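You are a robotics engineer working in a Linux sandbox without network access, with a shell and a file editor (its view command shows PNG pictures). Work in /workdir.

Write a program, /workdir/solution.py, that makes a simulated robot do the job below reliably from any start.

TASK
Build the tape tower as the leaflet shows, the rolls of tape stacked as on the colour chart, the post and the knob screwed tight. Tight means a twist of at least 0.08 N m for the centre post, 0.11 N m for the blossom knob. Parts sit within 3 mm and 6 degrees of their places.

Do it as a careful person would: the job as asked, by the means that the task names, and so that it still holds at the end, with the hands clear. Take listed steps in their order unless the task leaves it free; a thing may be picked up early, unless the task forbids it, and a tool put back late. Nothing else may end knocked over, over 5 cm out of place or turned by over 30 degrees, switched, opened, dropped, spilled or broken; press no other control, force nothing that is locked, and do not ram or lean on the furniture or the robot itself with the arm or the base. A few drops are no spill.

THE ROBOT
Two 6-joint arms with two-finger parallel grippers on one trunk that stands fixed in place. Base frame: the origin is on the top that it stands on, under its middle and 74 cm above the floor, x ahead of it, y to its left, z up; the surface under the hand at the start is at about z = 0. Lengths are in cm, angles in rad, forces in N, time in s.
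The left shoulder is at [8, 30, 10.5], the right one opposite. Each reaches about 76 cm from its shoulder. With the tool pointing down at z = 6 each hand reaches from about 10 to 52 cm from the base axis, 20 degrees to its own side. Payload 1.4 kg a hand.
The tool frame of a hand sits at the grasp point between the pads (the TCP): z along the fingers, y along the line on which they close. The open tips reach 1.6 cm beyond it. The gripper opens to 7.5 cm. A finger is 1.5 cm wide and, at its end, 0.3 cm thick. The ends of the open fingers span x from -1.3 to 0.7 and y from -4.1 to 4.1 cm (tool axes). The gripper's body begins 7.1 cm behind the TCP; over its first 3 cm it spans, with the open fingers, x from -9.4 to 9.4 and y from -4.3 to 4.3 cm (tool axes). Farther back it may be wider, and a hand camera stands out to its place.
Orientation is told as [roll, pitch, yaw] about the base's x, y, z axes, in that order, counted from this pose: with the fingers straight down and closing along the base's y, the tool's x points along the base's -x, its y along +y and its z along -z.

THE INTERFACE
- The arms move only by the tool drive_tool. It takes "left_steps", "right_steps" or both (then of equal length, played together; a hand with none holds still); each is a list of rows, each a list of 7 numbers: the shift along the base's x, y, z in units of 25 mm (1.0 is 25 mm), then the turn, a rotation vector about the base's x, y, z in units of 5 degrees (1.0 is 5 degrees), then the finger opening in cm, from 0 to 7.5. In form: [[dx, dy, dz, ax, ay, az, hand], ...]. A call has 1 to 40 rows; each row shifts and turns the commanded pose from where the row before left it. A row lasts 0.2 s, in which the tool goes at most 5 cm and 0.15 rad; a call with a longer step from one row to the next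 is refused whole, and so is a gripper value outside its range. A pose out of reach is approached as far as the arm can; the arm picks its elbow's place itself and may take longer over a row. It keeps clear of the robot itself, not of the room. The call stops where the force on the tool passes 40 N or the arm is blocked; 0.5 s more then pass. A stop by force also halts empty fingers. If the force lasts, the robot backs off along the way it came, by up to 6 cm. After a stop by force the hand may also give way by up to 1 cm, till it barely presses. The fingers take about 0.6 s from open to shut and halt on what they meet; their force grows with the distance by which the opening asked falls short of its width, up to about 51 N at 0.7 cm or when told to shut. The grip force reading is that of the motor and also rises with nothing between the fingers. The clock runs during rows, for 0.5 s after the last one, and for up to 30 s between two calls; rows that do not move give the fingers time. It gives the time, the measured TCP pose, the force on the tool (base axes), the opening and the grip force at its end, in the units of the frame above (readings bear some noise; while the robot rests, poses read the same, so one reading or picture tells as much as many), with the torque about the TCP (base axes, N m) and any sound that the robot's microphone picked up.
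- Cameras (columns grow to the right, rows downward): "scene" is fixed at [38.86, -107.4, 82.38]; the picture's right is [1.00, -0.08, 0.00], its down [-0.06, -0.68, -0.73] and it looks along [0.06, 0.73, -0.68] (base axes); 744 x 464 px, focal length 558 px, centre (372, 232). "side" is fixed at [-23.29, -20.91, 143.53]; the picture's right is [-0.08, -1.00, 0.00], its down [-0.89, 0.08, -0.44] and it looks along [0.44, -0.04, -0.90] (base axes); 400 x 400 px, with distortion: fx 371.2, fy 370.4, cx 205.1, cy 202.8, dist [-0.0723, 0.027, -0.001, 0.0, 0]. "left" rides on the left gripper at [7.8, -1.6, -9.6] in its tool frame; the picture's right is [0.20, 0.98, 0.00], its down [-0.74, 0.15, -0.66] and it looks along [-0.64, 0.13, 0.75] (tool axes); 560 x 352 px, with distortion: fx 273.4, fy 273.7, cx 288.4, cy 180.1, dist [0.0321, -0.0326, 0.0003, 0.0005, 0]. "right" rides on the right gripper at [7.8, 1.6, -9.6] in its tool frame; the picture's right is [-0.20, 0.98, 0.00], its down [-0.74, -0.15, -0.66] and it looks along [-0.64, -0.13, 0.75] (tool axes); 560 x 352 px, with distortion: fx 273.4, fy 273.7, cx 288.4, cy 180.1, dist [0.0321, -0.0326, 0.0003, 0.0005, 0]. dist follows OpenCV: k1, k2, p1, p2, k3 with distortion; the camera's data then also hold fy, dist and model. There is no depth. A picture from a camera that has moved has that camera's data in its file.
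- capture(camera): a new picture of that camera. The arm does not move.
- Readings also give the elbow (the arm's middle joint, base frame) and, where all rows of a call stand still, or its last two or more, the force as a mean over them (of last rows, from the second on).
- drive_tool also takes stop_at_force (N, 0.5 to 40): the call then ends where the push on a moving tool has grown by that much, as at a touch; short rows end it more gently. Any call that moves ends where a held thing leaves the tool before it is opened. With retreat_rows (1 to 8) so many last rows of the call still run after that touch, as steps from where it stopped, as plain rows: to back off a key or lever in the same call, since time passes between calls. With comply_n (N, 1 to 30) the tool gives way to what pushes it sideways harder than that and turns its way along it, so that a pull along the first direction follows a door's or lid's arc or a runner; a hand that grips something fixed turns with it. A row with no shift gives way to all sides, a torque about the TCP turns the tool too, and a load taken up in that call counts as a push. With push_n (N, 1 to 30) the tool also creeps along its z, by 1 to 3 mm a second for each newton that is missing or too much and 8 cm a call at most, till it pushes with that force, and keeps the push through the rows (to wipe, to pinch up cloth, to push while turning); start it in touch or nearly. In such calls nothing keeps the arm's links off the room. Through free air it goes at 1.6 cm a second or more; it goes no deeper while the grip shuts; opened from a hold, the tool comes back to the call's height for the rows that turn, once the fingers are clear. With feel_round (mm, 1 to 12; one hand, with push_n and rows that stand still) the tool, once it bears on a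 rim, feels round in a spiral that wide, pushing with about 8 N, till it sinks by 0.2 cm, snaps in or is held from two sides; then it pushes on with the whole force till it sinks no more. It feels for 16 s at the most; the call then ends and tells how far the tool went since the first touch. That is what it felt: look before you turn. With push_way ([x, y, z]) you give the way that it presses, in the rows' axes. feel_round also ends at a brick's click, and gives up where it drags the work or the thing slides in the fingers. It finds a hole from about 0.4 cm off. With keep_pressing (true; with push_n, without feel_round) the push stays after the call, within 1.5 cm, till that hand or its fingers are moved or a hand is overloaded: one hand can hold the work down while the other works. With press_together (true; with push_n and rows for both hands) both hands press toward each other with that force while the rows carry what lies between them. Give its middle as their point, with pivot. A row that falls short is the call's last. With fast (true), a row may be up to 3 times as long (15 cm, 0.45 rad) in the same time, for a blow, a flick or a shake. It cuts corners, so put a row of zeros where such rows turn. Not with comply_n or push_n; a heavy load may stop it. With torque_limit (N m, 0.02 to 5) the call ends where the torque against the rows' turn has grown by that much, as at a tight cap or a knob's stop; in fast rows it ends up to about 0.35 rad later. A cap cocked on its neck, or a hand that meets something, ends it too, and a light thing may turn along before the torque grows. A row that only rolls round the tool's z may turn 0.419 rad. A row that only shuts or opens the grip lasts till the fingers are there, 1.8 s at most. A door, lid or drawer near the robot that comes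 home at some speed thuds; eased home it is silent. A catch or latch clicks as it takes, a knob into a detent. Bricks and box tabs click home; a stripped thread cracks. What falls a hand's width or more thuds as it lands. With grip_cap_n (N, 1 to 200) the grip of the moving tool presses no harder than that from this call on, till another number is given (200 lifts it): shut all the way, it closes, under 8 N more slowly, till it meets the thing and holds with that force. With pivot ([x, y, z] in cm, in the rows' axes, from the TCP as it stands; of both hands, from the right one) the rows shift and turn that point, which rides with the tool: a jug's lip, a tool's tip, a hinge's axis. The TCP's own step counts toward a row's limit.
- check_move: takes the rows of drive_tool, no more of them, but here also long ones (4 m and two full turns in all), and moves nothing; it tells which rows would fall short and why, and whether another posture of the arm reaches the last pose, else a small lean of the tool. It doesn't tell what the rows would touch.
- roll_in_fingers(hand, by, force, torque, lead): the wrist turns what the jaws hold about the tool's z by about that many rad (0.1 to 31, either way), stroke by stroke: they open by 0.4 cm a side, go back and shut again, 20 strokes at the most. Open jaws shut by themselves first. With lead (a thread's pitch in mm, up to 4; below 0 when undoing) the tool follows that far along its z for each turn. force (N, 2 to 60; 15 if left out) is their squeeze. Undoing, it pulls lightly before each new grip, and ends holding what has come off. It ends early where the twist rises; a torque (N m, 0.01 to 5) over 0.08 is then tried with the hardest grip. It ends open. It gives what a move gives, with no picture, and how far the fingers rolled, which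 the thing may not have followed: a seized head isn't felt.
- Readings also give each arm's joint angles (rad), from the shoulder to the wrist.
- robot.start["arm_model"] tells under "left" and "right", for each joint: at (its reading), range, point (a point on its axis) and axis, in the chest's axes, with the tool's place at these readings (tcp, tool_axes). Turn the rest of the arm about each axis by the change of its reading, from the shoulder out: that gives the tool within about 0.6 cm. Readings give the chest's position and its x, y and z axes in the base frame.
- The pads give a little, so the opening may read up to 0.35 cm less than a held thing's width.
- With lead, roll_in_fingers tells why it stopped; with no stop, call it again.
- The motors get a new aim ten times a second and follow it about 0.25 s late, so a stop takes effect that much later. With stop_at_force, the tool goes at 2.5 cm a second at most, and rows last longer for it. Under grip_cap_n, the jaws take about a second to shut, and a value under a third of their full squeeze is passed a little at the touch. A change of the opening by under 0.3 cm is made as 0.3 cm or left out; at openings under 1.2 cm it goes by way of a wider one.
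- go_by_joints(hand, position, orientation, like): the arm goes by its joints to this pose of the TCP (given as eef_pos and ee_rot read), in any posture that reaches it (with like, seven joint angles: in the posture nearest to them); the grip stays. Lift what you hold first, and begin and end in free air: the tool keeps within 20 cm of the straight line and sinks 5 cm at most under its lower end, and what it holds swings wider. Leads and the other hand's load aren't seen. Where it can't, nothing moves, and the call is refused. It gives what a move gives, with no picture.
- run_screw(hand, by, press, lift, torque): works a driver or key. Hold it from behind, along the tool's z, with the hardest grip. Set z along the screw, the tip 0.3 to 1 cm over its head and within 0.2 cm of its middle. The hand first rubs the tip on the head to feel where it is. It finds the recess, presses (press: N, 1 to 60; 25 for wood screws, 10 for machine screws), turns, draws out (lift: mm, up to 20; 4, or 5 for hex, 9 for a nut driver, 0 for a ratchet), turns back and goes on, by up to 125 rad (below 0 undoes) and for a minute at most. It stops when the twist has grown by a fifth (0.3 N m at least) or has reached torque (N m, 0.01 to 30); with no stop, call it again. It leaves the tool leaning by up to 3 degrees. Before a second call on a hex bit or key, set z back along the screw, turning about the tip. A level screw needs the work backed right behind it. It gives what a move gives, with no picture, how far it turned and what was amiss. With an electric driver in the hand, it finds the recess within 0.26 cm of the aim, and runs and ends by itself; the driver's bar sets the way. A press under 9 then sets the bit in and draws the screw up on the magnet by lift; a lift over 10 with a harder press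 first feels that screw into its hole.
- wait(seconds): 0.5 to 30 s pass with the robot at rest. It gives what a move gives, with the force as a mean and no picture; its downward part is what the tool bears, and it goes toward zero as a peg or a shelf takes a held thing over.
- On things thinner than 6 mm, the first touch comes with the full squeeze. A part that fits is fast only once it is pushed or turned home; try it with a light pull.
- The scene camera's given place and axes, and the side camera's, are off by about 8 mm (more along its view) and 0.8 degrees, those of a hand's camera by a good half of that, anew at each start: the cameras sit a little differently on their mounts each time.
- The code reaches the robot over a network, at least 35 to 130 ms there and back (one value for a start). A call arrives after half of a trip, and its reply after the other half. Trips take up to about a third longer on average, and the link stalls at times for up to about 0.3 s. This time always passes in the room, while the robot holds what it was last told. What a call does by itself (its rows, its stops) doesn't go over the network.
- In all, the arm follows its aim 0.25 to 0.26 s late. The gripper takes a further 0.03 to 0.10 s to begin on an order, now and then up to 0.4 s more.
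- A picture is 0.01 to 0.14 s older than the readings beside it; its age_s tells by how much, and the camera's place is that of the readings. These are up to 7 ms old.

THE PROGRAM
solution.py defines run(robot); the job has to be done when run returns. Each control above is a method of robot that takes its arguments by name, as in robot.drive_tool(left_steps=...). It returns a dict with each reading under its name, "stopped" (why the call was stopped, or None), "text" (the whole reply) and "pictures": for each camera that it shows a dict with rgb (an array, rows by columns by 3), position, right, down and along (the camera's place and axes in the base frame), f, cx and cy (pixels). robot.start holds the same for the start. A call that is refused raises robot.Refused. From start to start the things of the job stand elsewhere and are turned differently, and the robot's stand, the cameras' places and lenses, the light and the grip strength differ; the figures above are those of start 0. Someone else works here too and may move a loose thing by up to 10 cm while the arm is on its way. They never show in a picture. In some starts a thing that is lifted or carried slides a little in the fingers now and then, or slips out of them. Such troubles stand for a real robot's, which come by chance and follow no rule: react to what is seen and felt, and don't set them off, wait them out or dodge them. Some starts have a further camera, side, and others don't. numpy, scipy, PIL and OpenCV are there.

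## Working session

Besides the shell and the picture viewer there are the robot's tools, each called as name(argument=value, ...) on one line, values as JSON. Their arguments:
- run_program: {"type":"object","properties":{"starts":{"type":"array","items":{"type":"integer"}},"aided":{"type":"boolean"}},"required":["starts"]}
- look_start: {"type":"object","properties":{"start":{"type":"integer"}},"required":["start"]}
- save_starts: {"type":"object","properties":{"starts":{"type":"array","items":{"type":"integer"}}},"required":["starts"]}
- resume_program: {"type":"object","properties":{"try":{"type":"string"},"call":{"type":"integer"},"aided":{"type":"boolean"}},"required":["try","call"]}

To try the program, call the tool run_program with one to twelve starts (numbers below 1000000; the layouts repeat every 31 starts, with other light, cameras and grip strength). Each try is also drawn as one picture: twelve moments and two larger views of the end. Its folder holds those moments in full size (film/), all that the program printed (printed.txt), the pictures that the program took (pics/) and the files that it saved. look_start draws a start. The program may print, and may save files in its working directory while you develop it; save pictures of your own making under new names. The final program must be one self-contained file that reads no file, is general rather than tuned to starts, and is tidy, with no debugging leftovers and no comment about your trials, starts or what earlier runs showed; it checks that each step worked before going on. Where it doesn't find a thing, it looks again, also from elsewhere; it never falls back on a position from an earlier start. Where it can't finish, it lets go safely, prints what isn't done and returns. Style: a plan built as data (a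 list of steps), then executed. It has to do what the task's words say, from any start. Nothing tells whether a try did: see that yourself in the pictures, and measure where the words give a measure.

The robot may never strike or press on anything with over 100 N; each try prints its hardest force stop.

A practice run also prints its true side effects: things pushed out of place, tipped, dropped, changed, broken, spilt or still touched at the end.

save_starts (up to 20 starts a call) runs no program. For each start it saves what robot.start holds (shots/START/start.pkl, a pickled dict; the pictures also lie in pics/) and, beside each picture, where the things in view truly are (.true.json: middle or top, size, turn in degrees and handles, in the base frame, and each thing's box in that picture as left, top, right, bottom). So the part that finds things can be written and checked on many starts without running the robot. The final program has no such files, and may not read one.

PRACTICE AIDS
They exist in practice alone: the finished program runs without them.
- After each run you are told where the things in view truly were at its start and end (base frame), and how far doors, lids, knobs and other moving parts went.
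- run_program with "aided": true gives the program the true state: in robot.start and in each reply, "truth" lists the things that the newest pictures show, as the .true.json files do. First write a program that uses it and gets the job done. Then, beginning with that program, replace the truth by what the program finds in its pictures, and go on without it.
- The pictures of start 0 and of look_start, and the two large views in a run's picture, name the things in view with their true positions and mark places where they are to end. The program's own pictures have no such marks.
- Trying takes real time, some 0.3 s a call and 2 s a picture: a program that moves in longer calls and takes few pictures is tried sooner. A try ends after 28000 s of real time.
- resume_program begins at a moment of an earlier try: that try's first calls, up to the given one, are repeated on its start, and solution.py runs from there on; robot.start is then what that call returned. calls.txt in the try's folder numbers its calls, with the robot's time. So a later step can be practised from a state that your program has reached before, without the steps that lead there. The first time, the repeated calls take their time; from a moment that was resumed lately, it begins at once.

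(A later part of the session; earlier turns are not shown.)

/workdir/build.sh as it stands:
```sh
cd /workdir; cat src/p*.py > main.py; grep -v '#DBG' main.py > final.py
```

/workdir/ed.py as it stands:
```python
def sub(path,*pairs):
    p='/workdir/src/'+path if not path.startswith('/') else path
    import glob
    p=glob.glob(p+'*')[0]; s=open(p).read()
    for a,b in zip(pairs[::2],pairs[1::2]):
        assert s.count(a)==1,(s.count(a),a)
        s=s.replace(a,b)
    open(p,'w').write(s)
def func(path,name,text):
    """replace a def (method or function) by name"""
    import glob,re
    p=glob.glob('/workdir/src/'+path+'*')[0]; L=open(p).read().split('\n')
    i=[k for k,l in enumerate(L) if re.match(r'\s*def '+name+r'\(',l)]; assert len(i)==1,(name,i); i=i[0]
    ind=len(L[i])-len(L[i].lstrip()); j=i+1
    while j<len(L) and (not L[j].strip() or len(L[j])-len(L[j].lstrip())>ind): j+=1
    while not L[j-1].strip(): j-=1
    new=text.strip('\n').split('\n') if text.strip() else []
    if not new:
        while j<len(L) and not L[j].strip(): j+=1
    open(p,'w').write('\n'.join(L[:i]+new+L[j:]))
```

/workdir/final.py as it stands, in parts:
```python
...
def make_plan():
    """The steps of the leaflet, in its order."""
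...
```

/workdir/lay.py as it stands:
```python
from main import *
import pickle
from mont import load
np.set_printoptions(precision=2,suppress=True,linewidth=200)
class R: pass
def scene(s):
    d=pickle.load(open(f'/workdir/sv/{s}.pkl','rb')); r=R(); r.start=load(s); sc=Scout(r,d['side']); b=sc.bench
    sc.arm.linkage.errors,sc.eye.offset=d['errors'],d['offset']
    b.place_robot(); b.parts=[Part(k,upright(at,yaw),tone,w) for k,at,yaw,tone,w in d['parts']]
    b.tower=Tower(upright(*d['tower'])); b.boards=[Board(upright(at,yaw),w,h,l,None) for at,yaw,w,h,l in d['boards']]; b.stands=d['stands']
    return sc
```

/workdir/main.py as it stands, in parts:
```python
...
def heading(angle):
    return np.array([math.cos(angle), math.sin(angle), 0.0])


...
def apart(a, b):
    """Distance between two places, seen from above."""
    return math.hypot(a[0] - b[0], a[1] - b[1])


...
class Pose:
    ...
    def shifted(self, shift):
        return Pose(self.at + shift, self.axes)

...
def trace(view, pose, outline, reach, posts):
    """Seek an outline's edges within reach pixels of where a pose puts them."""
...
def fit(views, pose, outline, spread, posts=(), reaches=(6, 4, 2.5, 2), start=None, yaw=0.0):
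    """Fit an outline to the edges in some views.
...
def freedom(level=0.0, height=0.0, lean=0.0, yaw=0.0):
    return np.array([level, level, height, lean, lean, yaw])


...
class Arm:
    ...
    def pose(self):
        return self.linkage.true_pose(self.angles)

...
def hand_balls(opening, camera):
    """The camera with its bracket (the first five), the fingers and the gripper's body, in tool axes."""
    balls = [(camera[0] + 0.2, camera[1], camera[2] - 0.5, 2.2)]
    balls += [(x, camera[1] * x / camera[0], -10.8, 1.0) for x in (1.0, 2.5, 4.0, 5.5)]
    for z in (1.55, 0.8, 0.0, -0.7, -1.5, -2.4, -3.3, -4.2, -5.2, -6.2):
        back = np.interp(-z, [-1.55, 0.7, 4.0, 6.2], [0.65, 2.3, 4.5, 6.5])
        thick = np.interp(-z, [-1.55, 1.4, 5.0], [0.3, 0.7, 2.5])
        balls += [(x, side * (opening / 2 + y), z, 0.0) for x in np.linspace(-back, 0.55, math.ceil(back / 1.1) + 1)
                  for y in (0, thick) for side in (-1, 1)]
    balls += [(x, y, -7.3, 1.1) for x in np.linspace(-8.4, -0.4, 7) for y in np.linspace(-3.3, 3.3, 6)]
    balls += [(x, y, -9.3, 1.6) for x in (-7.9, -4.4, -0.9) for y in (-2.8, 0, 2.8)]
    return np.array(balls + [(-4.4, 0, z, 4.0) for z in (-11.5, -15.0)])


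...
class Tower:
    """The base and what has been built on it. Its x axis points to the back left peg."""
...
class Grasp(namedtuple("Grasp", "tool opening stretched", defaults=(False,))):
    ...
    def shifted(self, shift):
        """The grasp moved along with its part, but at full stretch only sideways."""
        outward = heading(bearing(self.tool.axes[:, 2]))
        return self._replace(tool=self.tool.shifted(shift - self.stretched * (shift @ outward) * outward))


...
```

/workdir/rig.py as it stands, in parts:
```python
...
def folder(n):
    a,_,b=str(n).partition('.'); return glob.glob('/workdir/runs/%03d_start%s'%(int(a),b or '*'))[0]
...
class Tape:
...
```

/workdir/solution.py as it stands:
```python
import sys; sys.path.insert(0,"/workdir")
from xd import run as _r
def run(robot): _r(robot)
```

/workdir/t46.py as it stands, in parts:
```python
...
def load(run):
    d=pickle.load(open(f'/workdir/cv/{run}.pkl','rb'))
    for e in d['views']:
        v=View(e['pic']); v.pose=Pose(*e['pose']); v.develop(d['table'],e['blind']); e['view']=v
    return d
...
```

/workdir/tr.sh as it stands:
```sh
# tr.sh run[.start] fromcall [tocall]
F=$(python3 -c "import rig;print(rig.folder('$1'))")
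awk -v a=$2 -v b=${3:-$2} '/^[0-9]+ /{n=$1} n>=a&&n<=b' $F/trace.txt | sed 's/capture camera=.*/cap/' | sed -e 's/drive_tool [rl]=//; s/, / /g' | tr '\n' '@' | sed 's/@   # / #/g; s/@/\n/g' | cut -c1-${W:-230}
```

```bash
cd /workdir; cat /tmp/bash_jobs.1000/4f8246b15e1c/rc 2>/dev/null; tail -n 20 /tmp/o1 /tmp/o2 | cut -c1-200; ls /tmp/c_*.pkl; pgrep -fa t77
```

```text
0
==> /tmp/o1 <==
The tape tower is built.
57.141 363
Trouble while trying to stack the grey roll at the back right: the tower doesn't show
The tape tower is built.
57.126 353
The tape tower is built.
57.130 350
The tape tower is built.
57.148 343
Trouble while trying to stack the white roll at the back left: the tower doesn't show
The tape tower is built.
56.133 350
The tape tower is built.
56.142 386
The tape tower is built.
56.67 351

==> /tmp/o2 <==
The tape tower is built.
57.152 338
The tape tower is built.
57.154 341
The tape tower is built.
57.135 341
The tape tower is built.
57.137 387
The tape tower is built.
56.65 352
The tape tower is built.
56.70 339
/tmp/c_56.133.pkl
/tmp/c_56.142.pkl
/tmp/c_56.65.pkl
/tmp/c_56.67.pkl
/tmp/c_56.70.pkl
/tmp/c_57.126.pkl
/tmp/c_57.130.pkl
/tmp/c_57.135.pkl
/tmp/c_57.137.pkl
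/tmp/c_57.141.pkl
/tmp/c_57.148.pkl
/tmp/c_57.152.pkl
/tmp/c_57.154.pkl
```

```bash
cd /workdir && cat > t78.py <<'E'
import pickle,glob,numpy as np
np.set_printoptions(precision=2,suppress=True,linewidth=200)
rows=[]
for f in sorted(glob.glob('/tmp/c_*.pkl')):
    for run,n,kind,w,pts,F,T in pickle.load(open(f,'rb')):
        for what,top,sh in pts:
            if top[0]<-2.5 and top[2]<-2.5: rows.append((run,n,kind,w,what,top,F,T))
# nearest approaches to the finger's back edge
def excess(r):
    top=r[5]; back=np.interp(-top[2],[-1.55,.7,4,6.2],[.65,2.3,4.5,6.5]); return -top[0]-back
best={}
for r in rows:
    y=abs(r[5][1])-r[3]/2
    if -.6<y<2.8 and excess(r)<2.6 or r[5][2]<-5.3:
        k=(r[0],r[1]//25,r[4])
        if k not in best or r[5][2]<best[k][5][2]: best[k]=r
for r in sorted(best.values(),key=excess)[:45]:
    print(r[0],r[1],r[2],r[4],r[5],'y-in %.2f ex %.2f'%(abs(r[5][1])-r[3]/2,excess(r)),'F',r[6].round(0),'T',r[7].round(1))
E
python3 t78.py
```

```text
56.142 830 None rod [-2.87  4.77 -2.72] y-in 2.23 ex -0.78 F [-0.  0. -0.] T [ 0. -0. -0.]
56.65 633 None rod [-5.79 -1.36 -5.38] y-in -1.20 ex 0.03 F [-2. -0.  0.] T [ 0.  0. -0.]
57.141 669 None rod [-5.81 -1.19 -5.39] y-in -1.37 ex 0.05 F [ 0. -0. -1.] T [ 0. -0. -0.]
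57.137 737 roll rod [-5.98  0.38 -5.39] y-in -1.62 ex 0.22 F [ 1.  2. -2.] T [ 0.  -0.1 -0. ]
57.154 664 None rod [-6.15  0.31 -5.45] y-in -2.23 ex 0.33 F [-0.  0. -1.] T [-0. -0. -0.]
56.133 735 None rod [-6.18 -0.27 -5.37] y-in -2.27 ex 0.44 F [ 0. -1. -0.] T [-0. -0.  0.]
57.126 632 None rod [-6.37  0.42 -5.55] y-in -2.13 ex 0.46 F [1. 0. 0.] T [0. 0. 0.]
57.126 297 None rod [-4.34  3.29 -2.85] y-in 1.45 ex 0.61 F [-0. -3. -5.] T [-0.3 -0.2  0.1]
56.70 651 roll rod [-5.54 -1.45 -4.26] y-in -0.54 ex 0.81 F [-2.  1. -0.] T [ 0. -0.  0.]
56.67 608 None rod [-6.56 -1.16 -5.36] y-in -1.40 ex 0.82 F [ 1. -0. -1.] T [-0.  0. -0.]
57.137 704 None rod [-6.78  1.57 -5.57] y-in -0.98 ex 0.86 F [-0. -0. -1.] T [-0.  0.  0.]
57.130 323 spindle rod [-5.29  1.35 -3.87] y-in 0.07 ex 0.87 F [-2. -0. -8.] T [ 0.   0.  -0.1]
57.137 349 spindle rod [-4.58  2.82 -2.75] y-in 1.53 ex 0.91 F [-1. -1. -4.] T [-0.1 -0.3  0. ]
57.126 664 roll rod [-5.33  1.61 -3.85] y-in -0.39 ex 0.93 F [-1. -0. -1.] T [ 0. -0. -0.]
56.142 358 spindle rod [-4.86 -2.78 -3.12] y-in 1.50 ex 0.94 F [-1.  1. -9.] T [ 0.3 -0.3 -0. ]
57.154 725 roll rod [-4.48  2.7  -2.54] y-in 0.70 ex 0.95 F [-3. -1. -3.] T [-0.1  0.1  0. ]
57.130 325 spindle rod [-5.35  1.38 -3.8 ] y-in 0.10 ex 0.98 F [ 0. -0. -5.] T [0. 0. 0.]
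57.154 291 spindle rod [-4.86  2.69 -3.04] y-in 1.41 ex 1.00 F [ 1.  1. -8.] T [-0.2 -0.5 -0. ]
57.137 359 spindle rod [-5.06  2.73 -3.28] y-in 1.44 ex 1.04 F [  1.   0. -15.] T [-0.4 -0.7 -0.1]
57.135 283 spindle rod [-4.92  2.79 -3.06] y-in 1.49 ex 1.05 F [-1.  0. -9.] T [ 0.1  0.1 -0. ]
56.133 342 spindle rod [-5.04 -2.79 -3.23] y-in 1.50 ex 1.06 F [-2.  0. -7.] T [ 0.2 -0.3  0. ]
57.152 695 roll rod [-5.43  1.67 -3.77] y-in -0.32 ex 1.08 F [-2. -0. -4.] T [-0.1  0.1 -0. ]
56.133 766 roll rod [-5.5  -1.57 -3.84] y-in -0.42 ex 1.11 F [ 2. -0.  0.] T [ 0.1 -0.  -0. ]
57.152 727 None rod [-4.7  2.8 -2.6] y-in 0.25 ex 1.13 F [-1. -1. -1.] T [-0.  0.  0.]
56.142 936 roll rod [-5.57 -1.87 -3.9 ] y-in -0.13 ex 1.14 F [-0. -1. -2.] T [-0.   0.1 -0. ]
57.137 769 roll rod [-5.48  1.61 -3.76] y-in -0.37 ex 1.14 F [ 5.  1. -0.] T [ 0. -0.  0.]
57.152 285 None rod [-5.28  2.72 -3.45] y-in 0.88 ex 1.14 F [ 1. -0. -2.] T [-0.1 -0.2 -0. ]
57.135 682 roll rod [-5.54  1.74 -3.76] y-in -0.26 ex 1.20 F [-0.  0. -1.] T [0. 0. 0.]
56.70 649 roll rod [-5.49 -1.55 -3.68] y-in -0.44 ex 1.21 F [-1.  0. -1.] T [-0.  -0.1 -0. ]
57.135 710 roll rod [-4.89  1.76 -2.74] y-in -0.24 ex 1.24 F [1. 1. 0.] T [ 0.1 -0.   0.1]
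56.65 663 roll rod [-5.51 -1.43 -3.62] y-in -0.57 ex 1.26 F [ 0.  1. -1.] T [ 0. -0.  0.]
57.154 630 None rod [-7.16  1.65 -5.53] y-in -0.90 ex 1.27 F [-1.  0.  0.] T [-0. -0. -0.]
57.154 697 None rod [-5.28  2.68 -3.22] y-in 0.13 ex 1.30 F [ 0.  1. -1.] T [-0. -0. -0.]
57.126 598 None rod [-7.1   1.62 -5.36] y-in -0.93 ex 1.36 F [-0. -0.  0.] T [-0.  0.  0.]
56.70 679 roll rod [-5.06 -1.62 -2.76] y-in -0.37 ex 1.39 F [-2. -0.  0.] T [ 0.  0. -0.]
57.141 633 roll rod [-6.65 -2.47 -4.81] y-in 0.45 ex 1.41 F [  3.   6. -29.] T [ 0.8 -1.9 -0.1]
57.135 586 None rod [-7.17  1.68 -5.36] y-in -0.87 ex 1.43 F [-0. -0.  0.] T [-0.  0. -0.]
56.133 701 None rod [-7.4  -1.51 -5.58] y-in -1.03 ex 1.47 F [-0. -1. -1.] T [-0.  -0.1 -0. ]
56.142 870 None rod [-7.19 -1.82 -5.35] y-in -0.70 ex 1.47 F [0. 1. 1.] T [-0.  0. -0.]
57.141 624 roll rod [-6.42 -2.59 -4.47] y-in 0.58 ex 1.49 F [ 1. -1. -8.] T [ 0.2 -0.3 -0.1]
57.130 622 roll rod [-7.34  1.15 -5.31] y-in -0.86 ex 1.65 F [-1. -0. -1.] T [ 0.  0. -0.]
56.133 699 roll rod [-6.76 -1.52 -4.66] y-in -0.47 ex 1.66 F [-1.  0. -1.] T [ 0.  0. -0.]
57.141 327 spindle rod [-5.5  -2.46 -2.78] y-in 1.16 ex 1.81 F [ -2.   1. -17.] T [-0.1  0.1  0.1]
57.141 323 spindle rod [-5.38 -2.44 -2.51] y-in 1.14 ex 1.87 F [ 0.  0. -6.] T [-0.1  0.1 -0. ]
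56.70 287 None rod [-6.   -1.58 -3.2 ] y-in -0.26 ex 2.03 F [ 1.  1. -1.] T [-0. -0.  0.]
```

```bash
cd /workdir && export OMP_NUM_THREADS=1 OPENBLAS_NUM_THREADS=1; cat t30.py; sh tr.sh 57.126 530 550 | cut -c1-210 | head -24
```

```text
from lay import *
import sys,time
for s in map(int,sys.argv[1:]):
    sc=scene(s); b=sc.bench; P=Planner(b); out=[]; t=time.time()
    if s==5: b.parts.append(Part('spindle',upright([13.7,34.6,0])))
    for st in make_plan():
        if st.action is not Builder.install: continue
        seat=st.seat; part=b.part_for(seat)
        if part is None: out.append('MISSING '+seat.kind); b.tower.filled.append(seat); continue
        r=apart(part.pose.at,sc.foot); goal=Goal(b.tower.place(seat),[h-seat.height for h in LEDGES[seat.kind]])
        if next(P.grasps(part,goal),None) is None:
            g=next(P.grasps(part,None),None)
            h=None if g else next((x for k in HOOKS.get(part.kind,()) for x in P.hauls(part,k)),None)
            out.append('%s@%.0f:%s'%(seat.colour or part.kind,r,'t%.0f o%.1f'%(facing(g.tool)[1]/DEG,g.opening) if g else 'haul t%.0f d%.0f %s'%(math.acos(-h[0].axes[2,2])/DEG,length(h[1]),'BORE' if apart(h[0].at,sc.foot)<r else '') if h else 'NONE'))
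        b.parts.remove(part); b.tower.filled.append(seat)
    print(s,' | '.join(out),'%.0fs'%(time.time()-t),flush=True)
530 n12 d[-13.57 26.0 -4.32] r[0.3 -0.5 41.0] w6.6 -> t634.5 [32.41 3.17 10.48] F[-2.5 -4.3 -1.8] T[0.04 -0.02 0.01] w6.61/0.1
531 cap #hover True [-0.04 -0.02  0.1 ]
532 check_move r=n4 d[0.74 1.13 -7.37] r[0.0 -0.0 0.0] w6.6
533 n3 d[0.48 0.75 -4.88] r[0.0 -0.0 0.0] w6.6 -> t636.3 [32.95 3.99 5.94] F[-0.8 -0.3 0.9] T[-0.01 -0.01 0.0] w6.61/0.0
534 cap #near [-0.02  0.06  0.02] 0.79 152 [ 0.    0.02 -0.02] 0.84 97
535 n2 d[0.2 0.41 -2.09] r[0.0 0.0 0.0] w6.6 -> t637.5 [33.18 4.37 3.73] F[-0.3 -0.4 1.3] T[-0.05 0.04 0.0] w6.61/0.0
536 n1 d[0.1 0.03 -0.59] r[-0.0 0.3 -0.0] w6.6 -> t638.4 [33.17 4.33 2.96] F[-0.6 -1.5 0.6] T[-0.04 0.02 0.01] w6.61/0.0
537 n1 d[0.11 0.07 0.18] r[0.4 -0.0 -0.0] w6.6 -> t639.2 [33.25 4.38 2.89] F[0.2 0.1 0.5] T[-0.01 -0.03 -0.01] w6.61/0.1
538 n1 d[0.03 0.02 0.25] r[0.1 0.0 0.1] w6.6 -> t640.0 [33.27 4.33 3.03] F[-2.2 -2.0 -0.5] T[-0.02 -0.02 -0.01] w6.61/0.0
539 n3 d[0.0 0.0 0.0] r[0.0 0.0 0.0] w0.0 grip_cap_n=14 -> t643.1 [33.23 4.43 3.17] F[0.5 -0.5 1.2] T[0.01 0.02 0.0] w3.92/11.7 #hold [-0.01 -0.06  0.93]
540 n3 d[-0.64 -0.66 3.76] r[-0.4 0.0 0.2] w0.0 -> t644.3 [32.72 3.85 6.74] F[0.6 0.0 -0.8] T[-0.01 -0.05 0.0] w3.92/11.7
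541 check_move r=n4 d[13.54 -26.76 1.66] r[-0.3 0.4 -41.7] w0.0
542 n12 d[13.54 -26.83 7.96] r[-0.4 0.4 -41.7] w0.0 -> t647.7 [46.21 -22.95 14.92] F[5.6 0.5 1.6] T[0.06 0.04 0.0] w3.92/10.9
543 cap #TROUBLE stack the grey roll at the back right the tower doesn't show
544 check_move r=n2 d[-8.36 8.93 5.55] r[0.7 -0.2 3.3] w0.0
545 n6 d[-8.36 8.93 5.55] r[0.7 -0.2 3.3] w0.0 -> t651.0 [37.95 -14.11 20.13] F[4.7 2.8 3.6] T[-0.04 0.07 -0.03] w3.92/11.5
546 cap #overlook [ 39.96 -21.46  -0.07] 105.5 0.62 153
547 check_move r=n3 d[8.21 -8.81 -11.86] r[-0.7 0.3 -3.2] w0.0
548 n6 d[8.21 -8.89 -5.56] r[-0.7 0.3 -3.2] w0.0 -> t653.3 [45.79 -23.04 15.11] F[5.2 2.0 2.8] T[-0.03 0.0 -0.04] w3.92/11.4
549 cap #tower [ 0.15 -0.04  0.  ] 0.1 z -0.07 0.38 45 #inhand [-0.02 -0.06 -0.  ] [-0.2  0.2 -0. ] 0.47 43 [ 0.09 -0.02 -0.13] [0.7 0.2 0. ] 0.51 48
550 n2 d[0.16 0.04 -2.09] r[0.2 -0.1 0.1] w0.0 -> t654.6 [46.13 -22.94 12.66] F[7.1 1.6 2.1] T[-0.04 0.06 0.02] w3.92/11.3
```

```bash
cd /workdir && export OMP_NUM_THREADS=1 OPENBLAS_NUM_THREADS=1; python3 - <<'E'
import re,glob,numpy as np
for f in sorted(glob.glob('runs/05[67]_*/trace.txt')+glob.glob('runs/04[18]_*/trace.txt')):
    s=[];n=0;last=''
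    for l in open(f):
        m=re.match(r'(\d+) ',l)
        if m:n=int(m[1])
        m=re.search(r'# tower \[.*?\] \S+ z \S+ (\S+) (\d+)',l)
        if m:s.append((float(m[1]),int(m[2]),n))
    s.sort(); print(f[5:-10],len(s),s[:4],'min count',min(x[1] for x in s) if s else None)
E
cat ov.py | head -30
```

```text
041_start43 58 [(0.38, 67, 732), (0.41, 71, 730), (0.45, 50, 577), (0.47, 60, 507)] min count 26
041_start53 38 [(0.61, 83, 409), (0.62, 88, 347), (0.65, 94, 161), (0.66, 59, 240)] min count 59
041_start54 60 [(0.42, 79, 520), (0.43, 50, 413), (0.43, 81, 550), (0.47, 68, 415)] min count 31
041_start56 76 [(0.43, 40, 832), (0.45, 59, 668), (0.46, 53, 634), (0.46, 56, 636)] min count 20
041_start58 62 [(0.37, 49, 804), (0.44, 70, 470), (0.45, 72, 814), (0.45, 85, 660)] min count 32
041_start59 65 [(0.48, 61, 542), (0.53, 68, 612), (0.57, 71, 610), (0.57, 72, 544)] min count 24
041_start60 65 [(0.36, 43, 562), (0.37, 46, 560), (0.38, 28, 825), (0.38, 30, 827)] min count 23
041_start61 74 [(0.45, 59, 725), (0.51, 51, 842), (0.51, 52, 598), (0.51, 90, 759)] min count 22
048_start102 78 [(0.38, 74, 671), (0.42, 67, 733), (0.44, 86, 704), (0.45, 76, 800)] min count 31
048_start111 60 [(0.39, 22, 1005), (0.45, 25, 1066), (0.49, 50, 506), (0.49, 84, 820)] min count 22
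048_start71 68 [(0.38, 28, 513), (0.45, 79, 792), (0.47, 85, 760), (0.51, 60, 867)] min count 28
048_start80 20 [(0.52, 51, 379), (0.55, 38, 347), (0.56, 58, 381), (0.58, 83, 100)] min count 38
056_start133 60 [(0.37, 21, 463), (0.4, 39, 465), (0.41, 68, 510), (0.43, 79, 653)] min count 21
056_start142 76 [(0.38, 52, 987), (0.41, 46, 999), (0.42, 37, 670), (0.42, 42, 672)] min count 26
056_start65 60 [(0.46, 57, 711), (0.5, 72, 580), (0.52, 94, 616), (0.52, 101, 481)] min count 40
056_start67 58 [(0.43, 54, 657), (0.44, 36, 722), (0.49, 58, 689), (0.5, 66, 659)] min count 36
056_start70 59 [(0.4, 52, 698), (0.42, 85, 473), (0.43, 87, 475), (0.46, 87, 539)] min count 36
057_start126 61 [(0.38, 43, 477), (0.38, 45, 549), (0.42, 60, 551), (0.43, 77, 650)] min count 29
057_start130 64 [(0.5, 80, 576), (0.5, 87, 412), (0.51, 87, 410), (0.52, 82, 574)] min count 19
057_start135 58 [(0.51, 57, 537), (0.52, 45, 731), (0.54, 99, 370), (0.54, 101, 631)] min count 32
057_start137 74 [(0.42, 79, 450), (0.46, 39, 817), (0.49, 58, 652), (0.49, 91, 448)] min count 27
057_start141 68 [(0.44, 77, 607), (0.44, 80, 577), (0.44, 82, 547), (0.47, 23, 762)] min count 23
057_start148 60 [(0.42, 79, 554), (0.45, 80, 552), (0.49, 76, 817), (0.5, 95, 520)] min count 38
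057_start152 58 [(0.39, 71, 610), (0.4, 74, 608), (0.45, 45, 745), (0.49, 36, 477)] min count 24
057_start154 60 [(0.37, 24, 746), (0.39, 36, 551), (0.4, 49, 584), (0.41, 42, 553)] min count 24
"""ov.py run[.start] cols x0 y0 x1 y1 scale call[:k]... : offline replay; draws the k-th (default last) fit made right after a call."""
import sys; sys.path.insert(0,'/workdir')
import rig; main=rig.use(sys.argv[1]); import numpy as np,cv2,xd,mont
def draw(view,pose,outline,posts,box,sc,label):
    x0,y0,x1,y1=box
    im=cv2.resize(np.clip(view.rgb[y0:y1,x0:x1],0,255).astype(np.uint8),None,fx=sc,fy=sc,interpolation=cv2.INTER_CUBIC)
    if outline:
        e=outline(pose.inverse().place(view.pose.at)); P=pose.place(e.points); px=view.project(P)
        pts,found,normal,_=main.trace(view,pose,outline,2,posts)
        good={tuple(p.round(4)) for p,f,n in zip(pts,found,normal) if abs((f-view.project(pose.place(p)))@n)<0.9}
        vis=view.sees(P)&~main.hidden(view.pose.at,P,posts)
        for p,q,v in zip(e.points,px,vis):
            cv2.circle(im,(int((q[0]-x0+.5)*sc),int((q[1]-y0+.5)*sc)),2 if sc>1.5 else 1,(0,255,0) if tuple(p.round(4)) in good else (255,0,0) if v else (0,0,255),-1)
    cv2.putText(im,label,(3,14),0,0.5,(255,255,0),1); return im
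if __name__=='__main__':
    run=sys.argv[1]; cols=int(sys.argv[2]); box=list(map(int,sys.argv[3:7])); sc=float(sys.argv[7]); want=[tuple(map(int,(a+':-1').split(':')[:2])) for a in sys.argv[8:]]
    t=rig.Tape(None,run,max(n for n,_ in want)); t.quiet=1; log={}; f0=main.fit
    def fit(views,pose,outline,spread,posts=(),*a,**k):
        r=f0(views,pose,outline,spread,posts,*a,**k)
        for n,_ in want:
            if n==t.n: log.setdefault(n,[]).append(draw(views[-1],r.pose,outline,posts,box,sc,'%d:%d %.2f %d'%(n,len(log[n]),r.share,r.count))); break
        return r
    main.fit=fit
    try: xd.run(t)
    except rig.End as e: print(e)
    ims=[log[n][k] for n,k in want if n in log and k<len(log[n])]
    mont.save('a.png',mont.grid(ims,cols))
```

```bash
cd /workdir && export OMP_NUM_THREADS=1 OPENBLAS_NUM_THREADS=1; python3 ov.py 57.126 2 0 0 560 352 1.3 543:0 549:0 2>&1 | tail -3; grep -n "def track" -A22 src/p5_bench.py
```

```text
Trouble while trying to stack the grey roll at the back right: the tower doesn't show
tape over
75:    def track(self, view, posts, steady):
76-        """Fit the tower anew to a picture; tells whether it shows. If steady, it can only have shifted a little."""
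77-        spread = freedom(0.4, 0.05, 0.004, 0.006 if steady else 0.06)
78-        for guess in itertools.chain([self.pose], () if steady else self._elsewhere(view)):
79-            found = fit([view], guess, self.outline, spread, posts, (10, 6, 4, 2.5, 2))
80-            if found.count > 75 and not steady:
81-                found = fit([view], found.pose, self.outline, freedom(0.4, 0.2, 0.004, 0.06), posts, (2.5, 2))
82-            if found.share > 0.35 and found.count > (10 if steady else 18 if guess is self.pose else 45):
83-                self.pose = upright(found.pose.at, found.pose.yaw)
84-                self.last = found[1:]  #DBG
85-                return True
86-        return False
87-
88-    def _elsewhere(self, view):
89-        for guess in first_guesses(view, "base")[:3]:
90-            if apart(guess.at, self.pose.at) < 14:
91-                for spin in (0, -12, 12, -24, 24):
92-                    yield upright(guess.at, self.pose.yaw + spin * DEG)
93-
94-
95-# The points round the middle of a patch of the table that have to show for a part on it to be found.
96-PATCH = np.r_[circle(4) * 2.2 + UP, circle(4) * 1.8 + UP * SHOULDER][:, None]
97-
```

View /workdir/v/a.png

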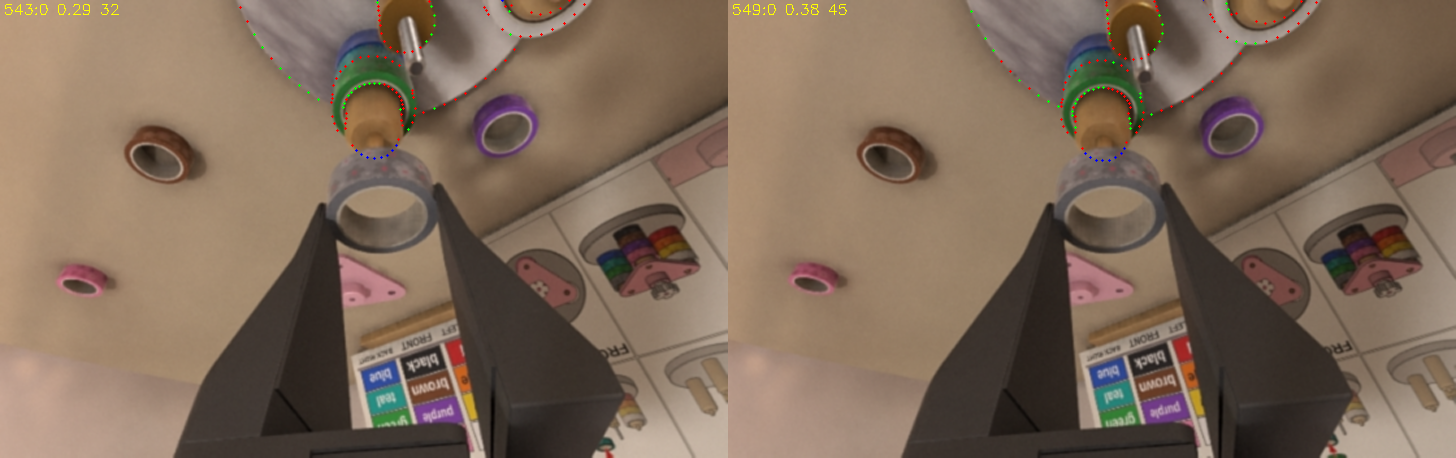

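```bash
cd /workdir && export OMP_NUM_THREADS=1 OPENBLAS_NUM_THREADS=1; cat > t79.py <<'E'
"""t79.py run.start ... : share of the steady tower fit, at the true pose and at displaced ones"""
import rig,importlib.util,sys,numpy as np,pickle
def go(run):
    r=rig.Tape(None,run,10**6); r.quiet=1
    spec=importlib.util.spec_from_file_location('old',rig.folder(run)+'/used.py'); old=importlib.util.module_from_spec(spec); sys.modules['old']=old; spec.loader.exec_module(old)
    t0=old.Tower.track; out=[]; rng=np.random.default_rng(0)
    def track(s,view,posts,steady):
        if steady:
            sp=old.freedom(0.4,0.05,0.004,0.006)
            f=old.fit([view],s.pose,s.outline,sp,posts,(10,6,4,2.5,2)); row=[f.share,f.count]
            for k in range(2):
                d=rng.uniform(1.5,8); g=s.pose.shifted(d*old.heading(rng.uniform(0,7)))
                h=old.fit([view],g,s.outline,sp,posts,(10,6,4,2.5,2))
                out.append((f.share,f.count,h.share,h.count,old.apart(h.pose.at,f.pose.at)))
        return t0(s,view,posts,steady)
    old.Tower.track=track
    try: old.run(r)
    except rig.End as e: print(run,e)
    a=np.array(out); w=a[a[:,4]>0.5]
    print(run,'true',np.percentile(a[:,0],[0,5,50]).round(2),'false',np.percentile(w[:,2]*(w[:,3]>10),[50,90,97,100]).round(2),len(w))
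for run in sys.argv[1:]: go(run)
E
(python3 t79.py 57.126 56.133 > /tmp/o1 2>&1 &  python3 t79.py 57.154 57.141 >/tmp/o2 2>&1; wait); grep -h true /tmp/o1 /tmp/o2 | cut -c1-200
```

```text
57.126 true [0.29 0.38 0.61] false [0.   0.09 0.11 0.18] 85
56.133 true [0.35 0.4  0.55] false [0.   0.   0.09 0.1 ] 81
57.154 true [0.37 0.39 0.64] false [0.   0.07 0.12 0.16] 79
57.141 true [0.44 0.44 0.6 ] false [0.   0.08 0.09 0.14] 96
```

```bash
cd /workdir && export OMP_NUM_THREADS=1 OPENBLAS_NUM_THREADS=1; ls sv | tr '\n' ' '; (python3 t30.py 0 2 5 6 9 11 17 18 > /tmp/o1 2>&1 &  python3 t30.py 3 8 13 24 27 28 30 >/tmp/o2 2>&1; wait); cat /tmp/o1 /tmp/o2 | cut -c1-200 > /tmp/before
cat > /tmp/e.py <<'E'
from ed import *
sub('p5','''            if found.share > 0.35 and found.count > (10 if steady else 18 if guess is self.pose else 45):''',
'''            share, count = (0.25, 10) if steady else (0.35, 18 if guess is self.pose else 45)
            if found.share > share and found.count > count:''')
sub('p4','''-3.3, -4.2, -5.2, -6.2):
        back = np.interp(-z, [-1.55, 0.7, 4.0, 6.2], [0.65, 2.3, 4.5, 6.5])''','''-3.3, -3.9, -4.4, -5.2, -6.2):
        back = np.interp(-z, [-1.55, 0.7, 4.0, 4.4], [0.65, 2.3, 4.5, 6.8])''')
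E
PYTHONPATH=/workdir:$PYTHONPATH python3 /tmp/e.py && sh build.sh; (python3 t30.py 0 2 5 6 9 11 17 18 > /tmp/o1 2>&1 &  python3 t30.py 3 8 13 24 27 28 30 >/tmp/o2 2>&1; wait); echo; cat /tmp/before; echo; cat /tmp/o1 /tmp/o2 | cut -c1-200
```

```text
0.pkl 1.pkl 10.pkl 11.pkl 12.pkl 13.pkl 14.pkl 15.pkl 16.pkl 17.pkl 18.pkl 19.pkl 2.pkl 20.pkl 21.pkl 22.pkl 23.pkl 24.pkl 25.pkl 26.pkl 27.pkl 28.pkl 29.pkl 3.pkl 30.pkl 4.pkl 5.pkl 6.pkl 7.pkl 8.pkl 9.pkl 
0 blue@59:t30 o6.6 | plate@65:t45 o5.5 5s
2 pink@65:haul t55 d4  | plate@64:t45 o5.5 6s
5  9s
6  7s
9 spindle@74:NONE | yellow@66:t45 o6.6 7s
11 brown@66:haul t55 d4  6s
17 yellow@9:NONE 12s
18 spindle@65:t45 o5.2 | yellow@76:haul t67 d3 BORE | grey@61:haul t45 d4  5s
3 knob@57:t30 o5.8 6s
8 knob@62:t40 o5.8 6s
13 green@69:haul t65 d4  7s
24  6s
27 red@64:t45 o6.6 | black@66:t45 o6.6 | purple@70:haul t67 d4  5s
28 blue@69:haul t65 d4  6s
30 orange@67:haul t60 d4  7s

0 blue@59:t30 o6.6 | plate@65:t45 o5.5 6s
2 pink@65:haul t55 d4  | plate@64:t45 o5.5 7s
5  10s
6  7s
9 spindle@74:NONE | yellow@66:t45 o6.6 7s
11 brown@66:haul t55 d4  7s
17 yellow@9:NONE 11s
18 spindle@65:t45 o5.2 | yellow@76:haul t67 d3 BORE | grey@61:haul t45 d4  5s
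3 knob@57:t30 o5.8 6s
8 knob@62:t40 o5.8 7s
13 green@69:haul t65 d4  7s
24  6s
27 red@64:t45 o6.6 | black@66:t45 o6.6 | purple@70:haul t67 d4  5s
28 blue@69:haul t65 d4  6s
30 orange@67:haul t60 d4  7s
```

```bash
cd /workdir && sh build.sh && cp final.py solution.py && grep -c "DBG\|PEEK\|open(" solution.py; python3 -c "import solution; print(len(solution.make_plan()))"
```

```text
0
22
```

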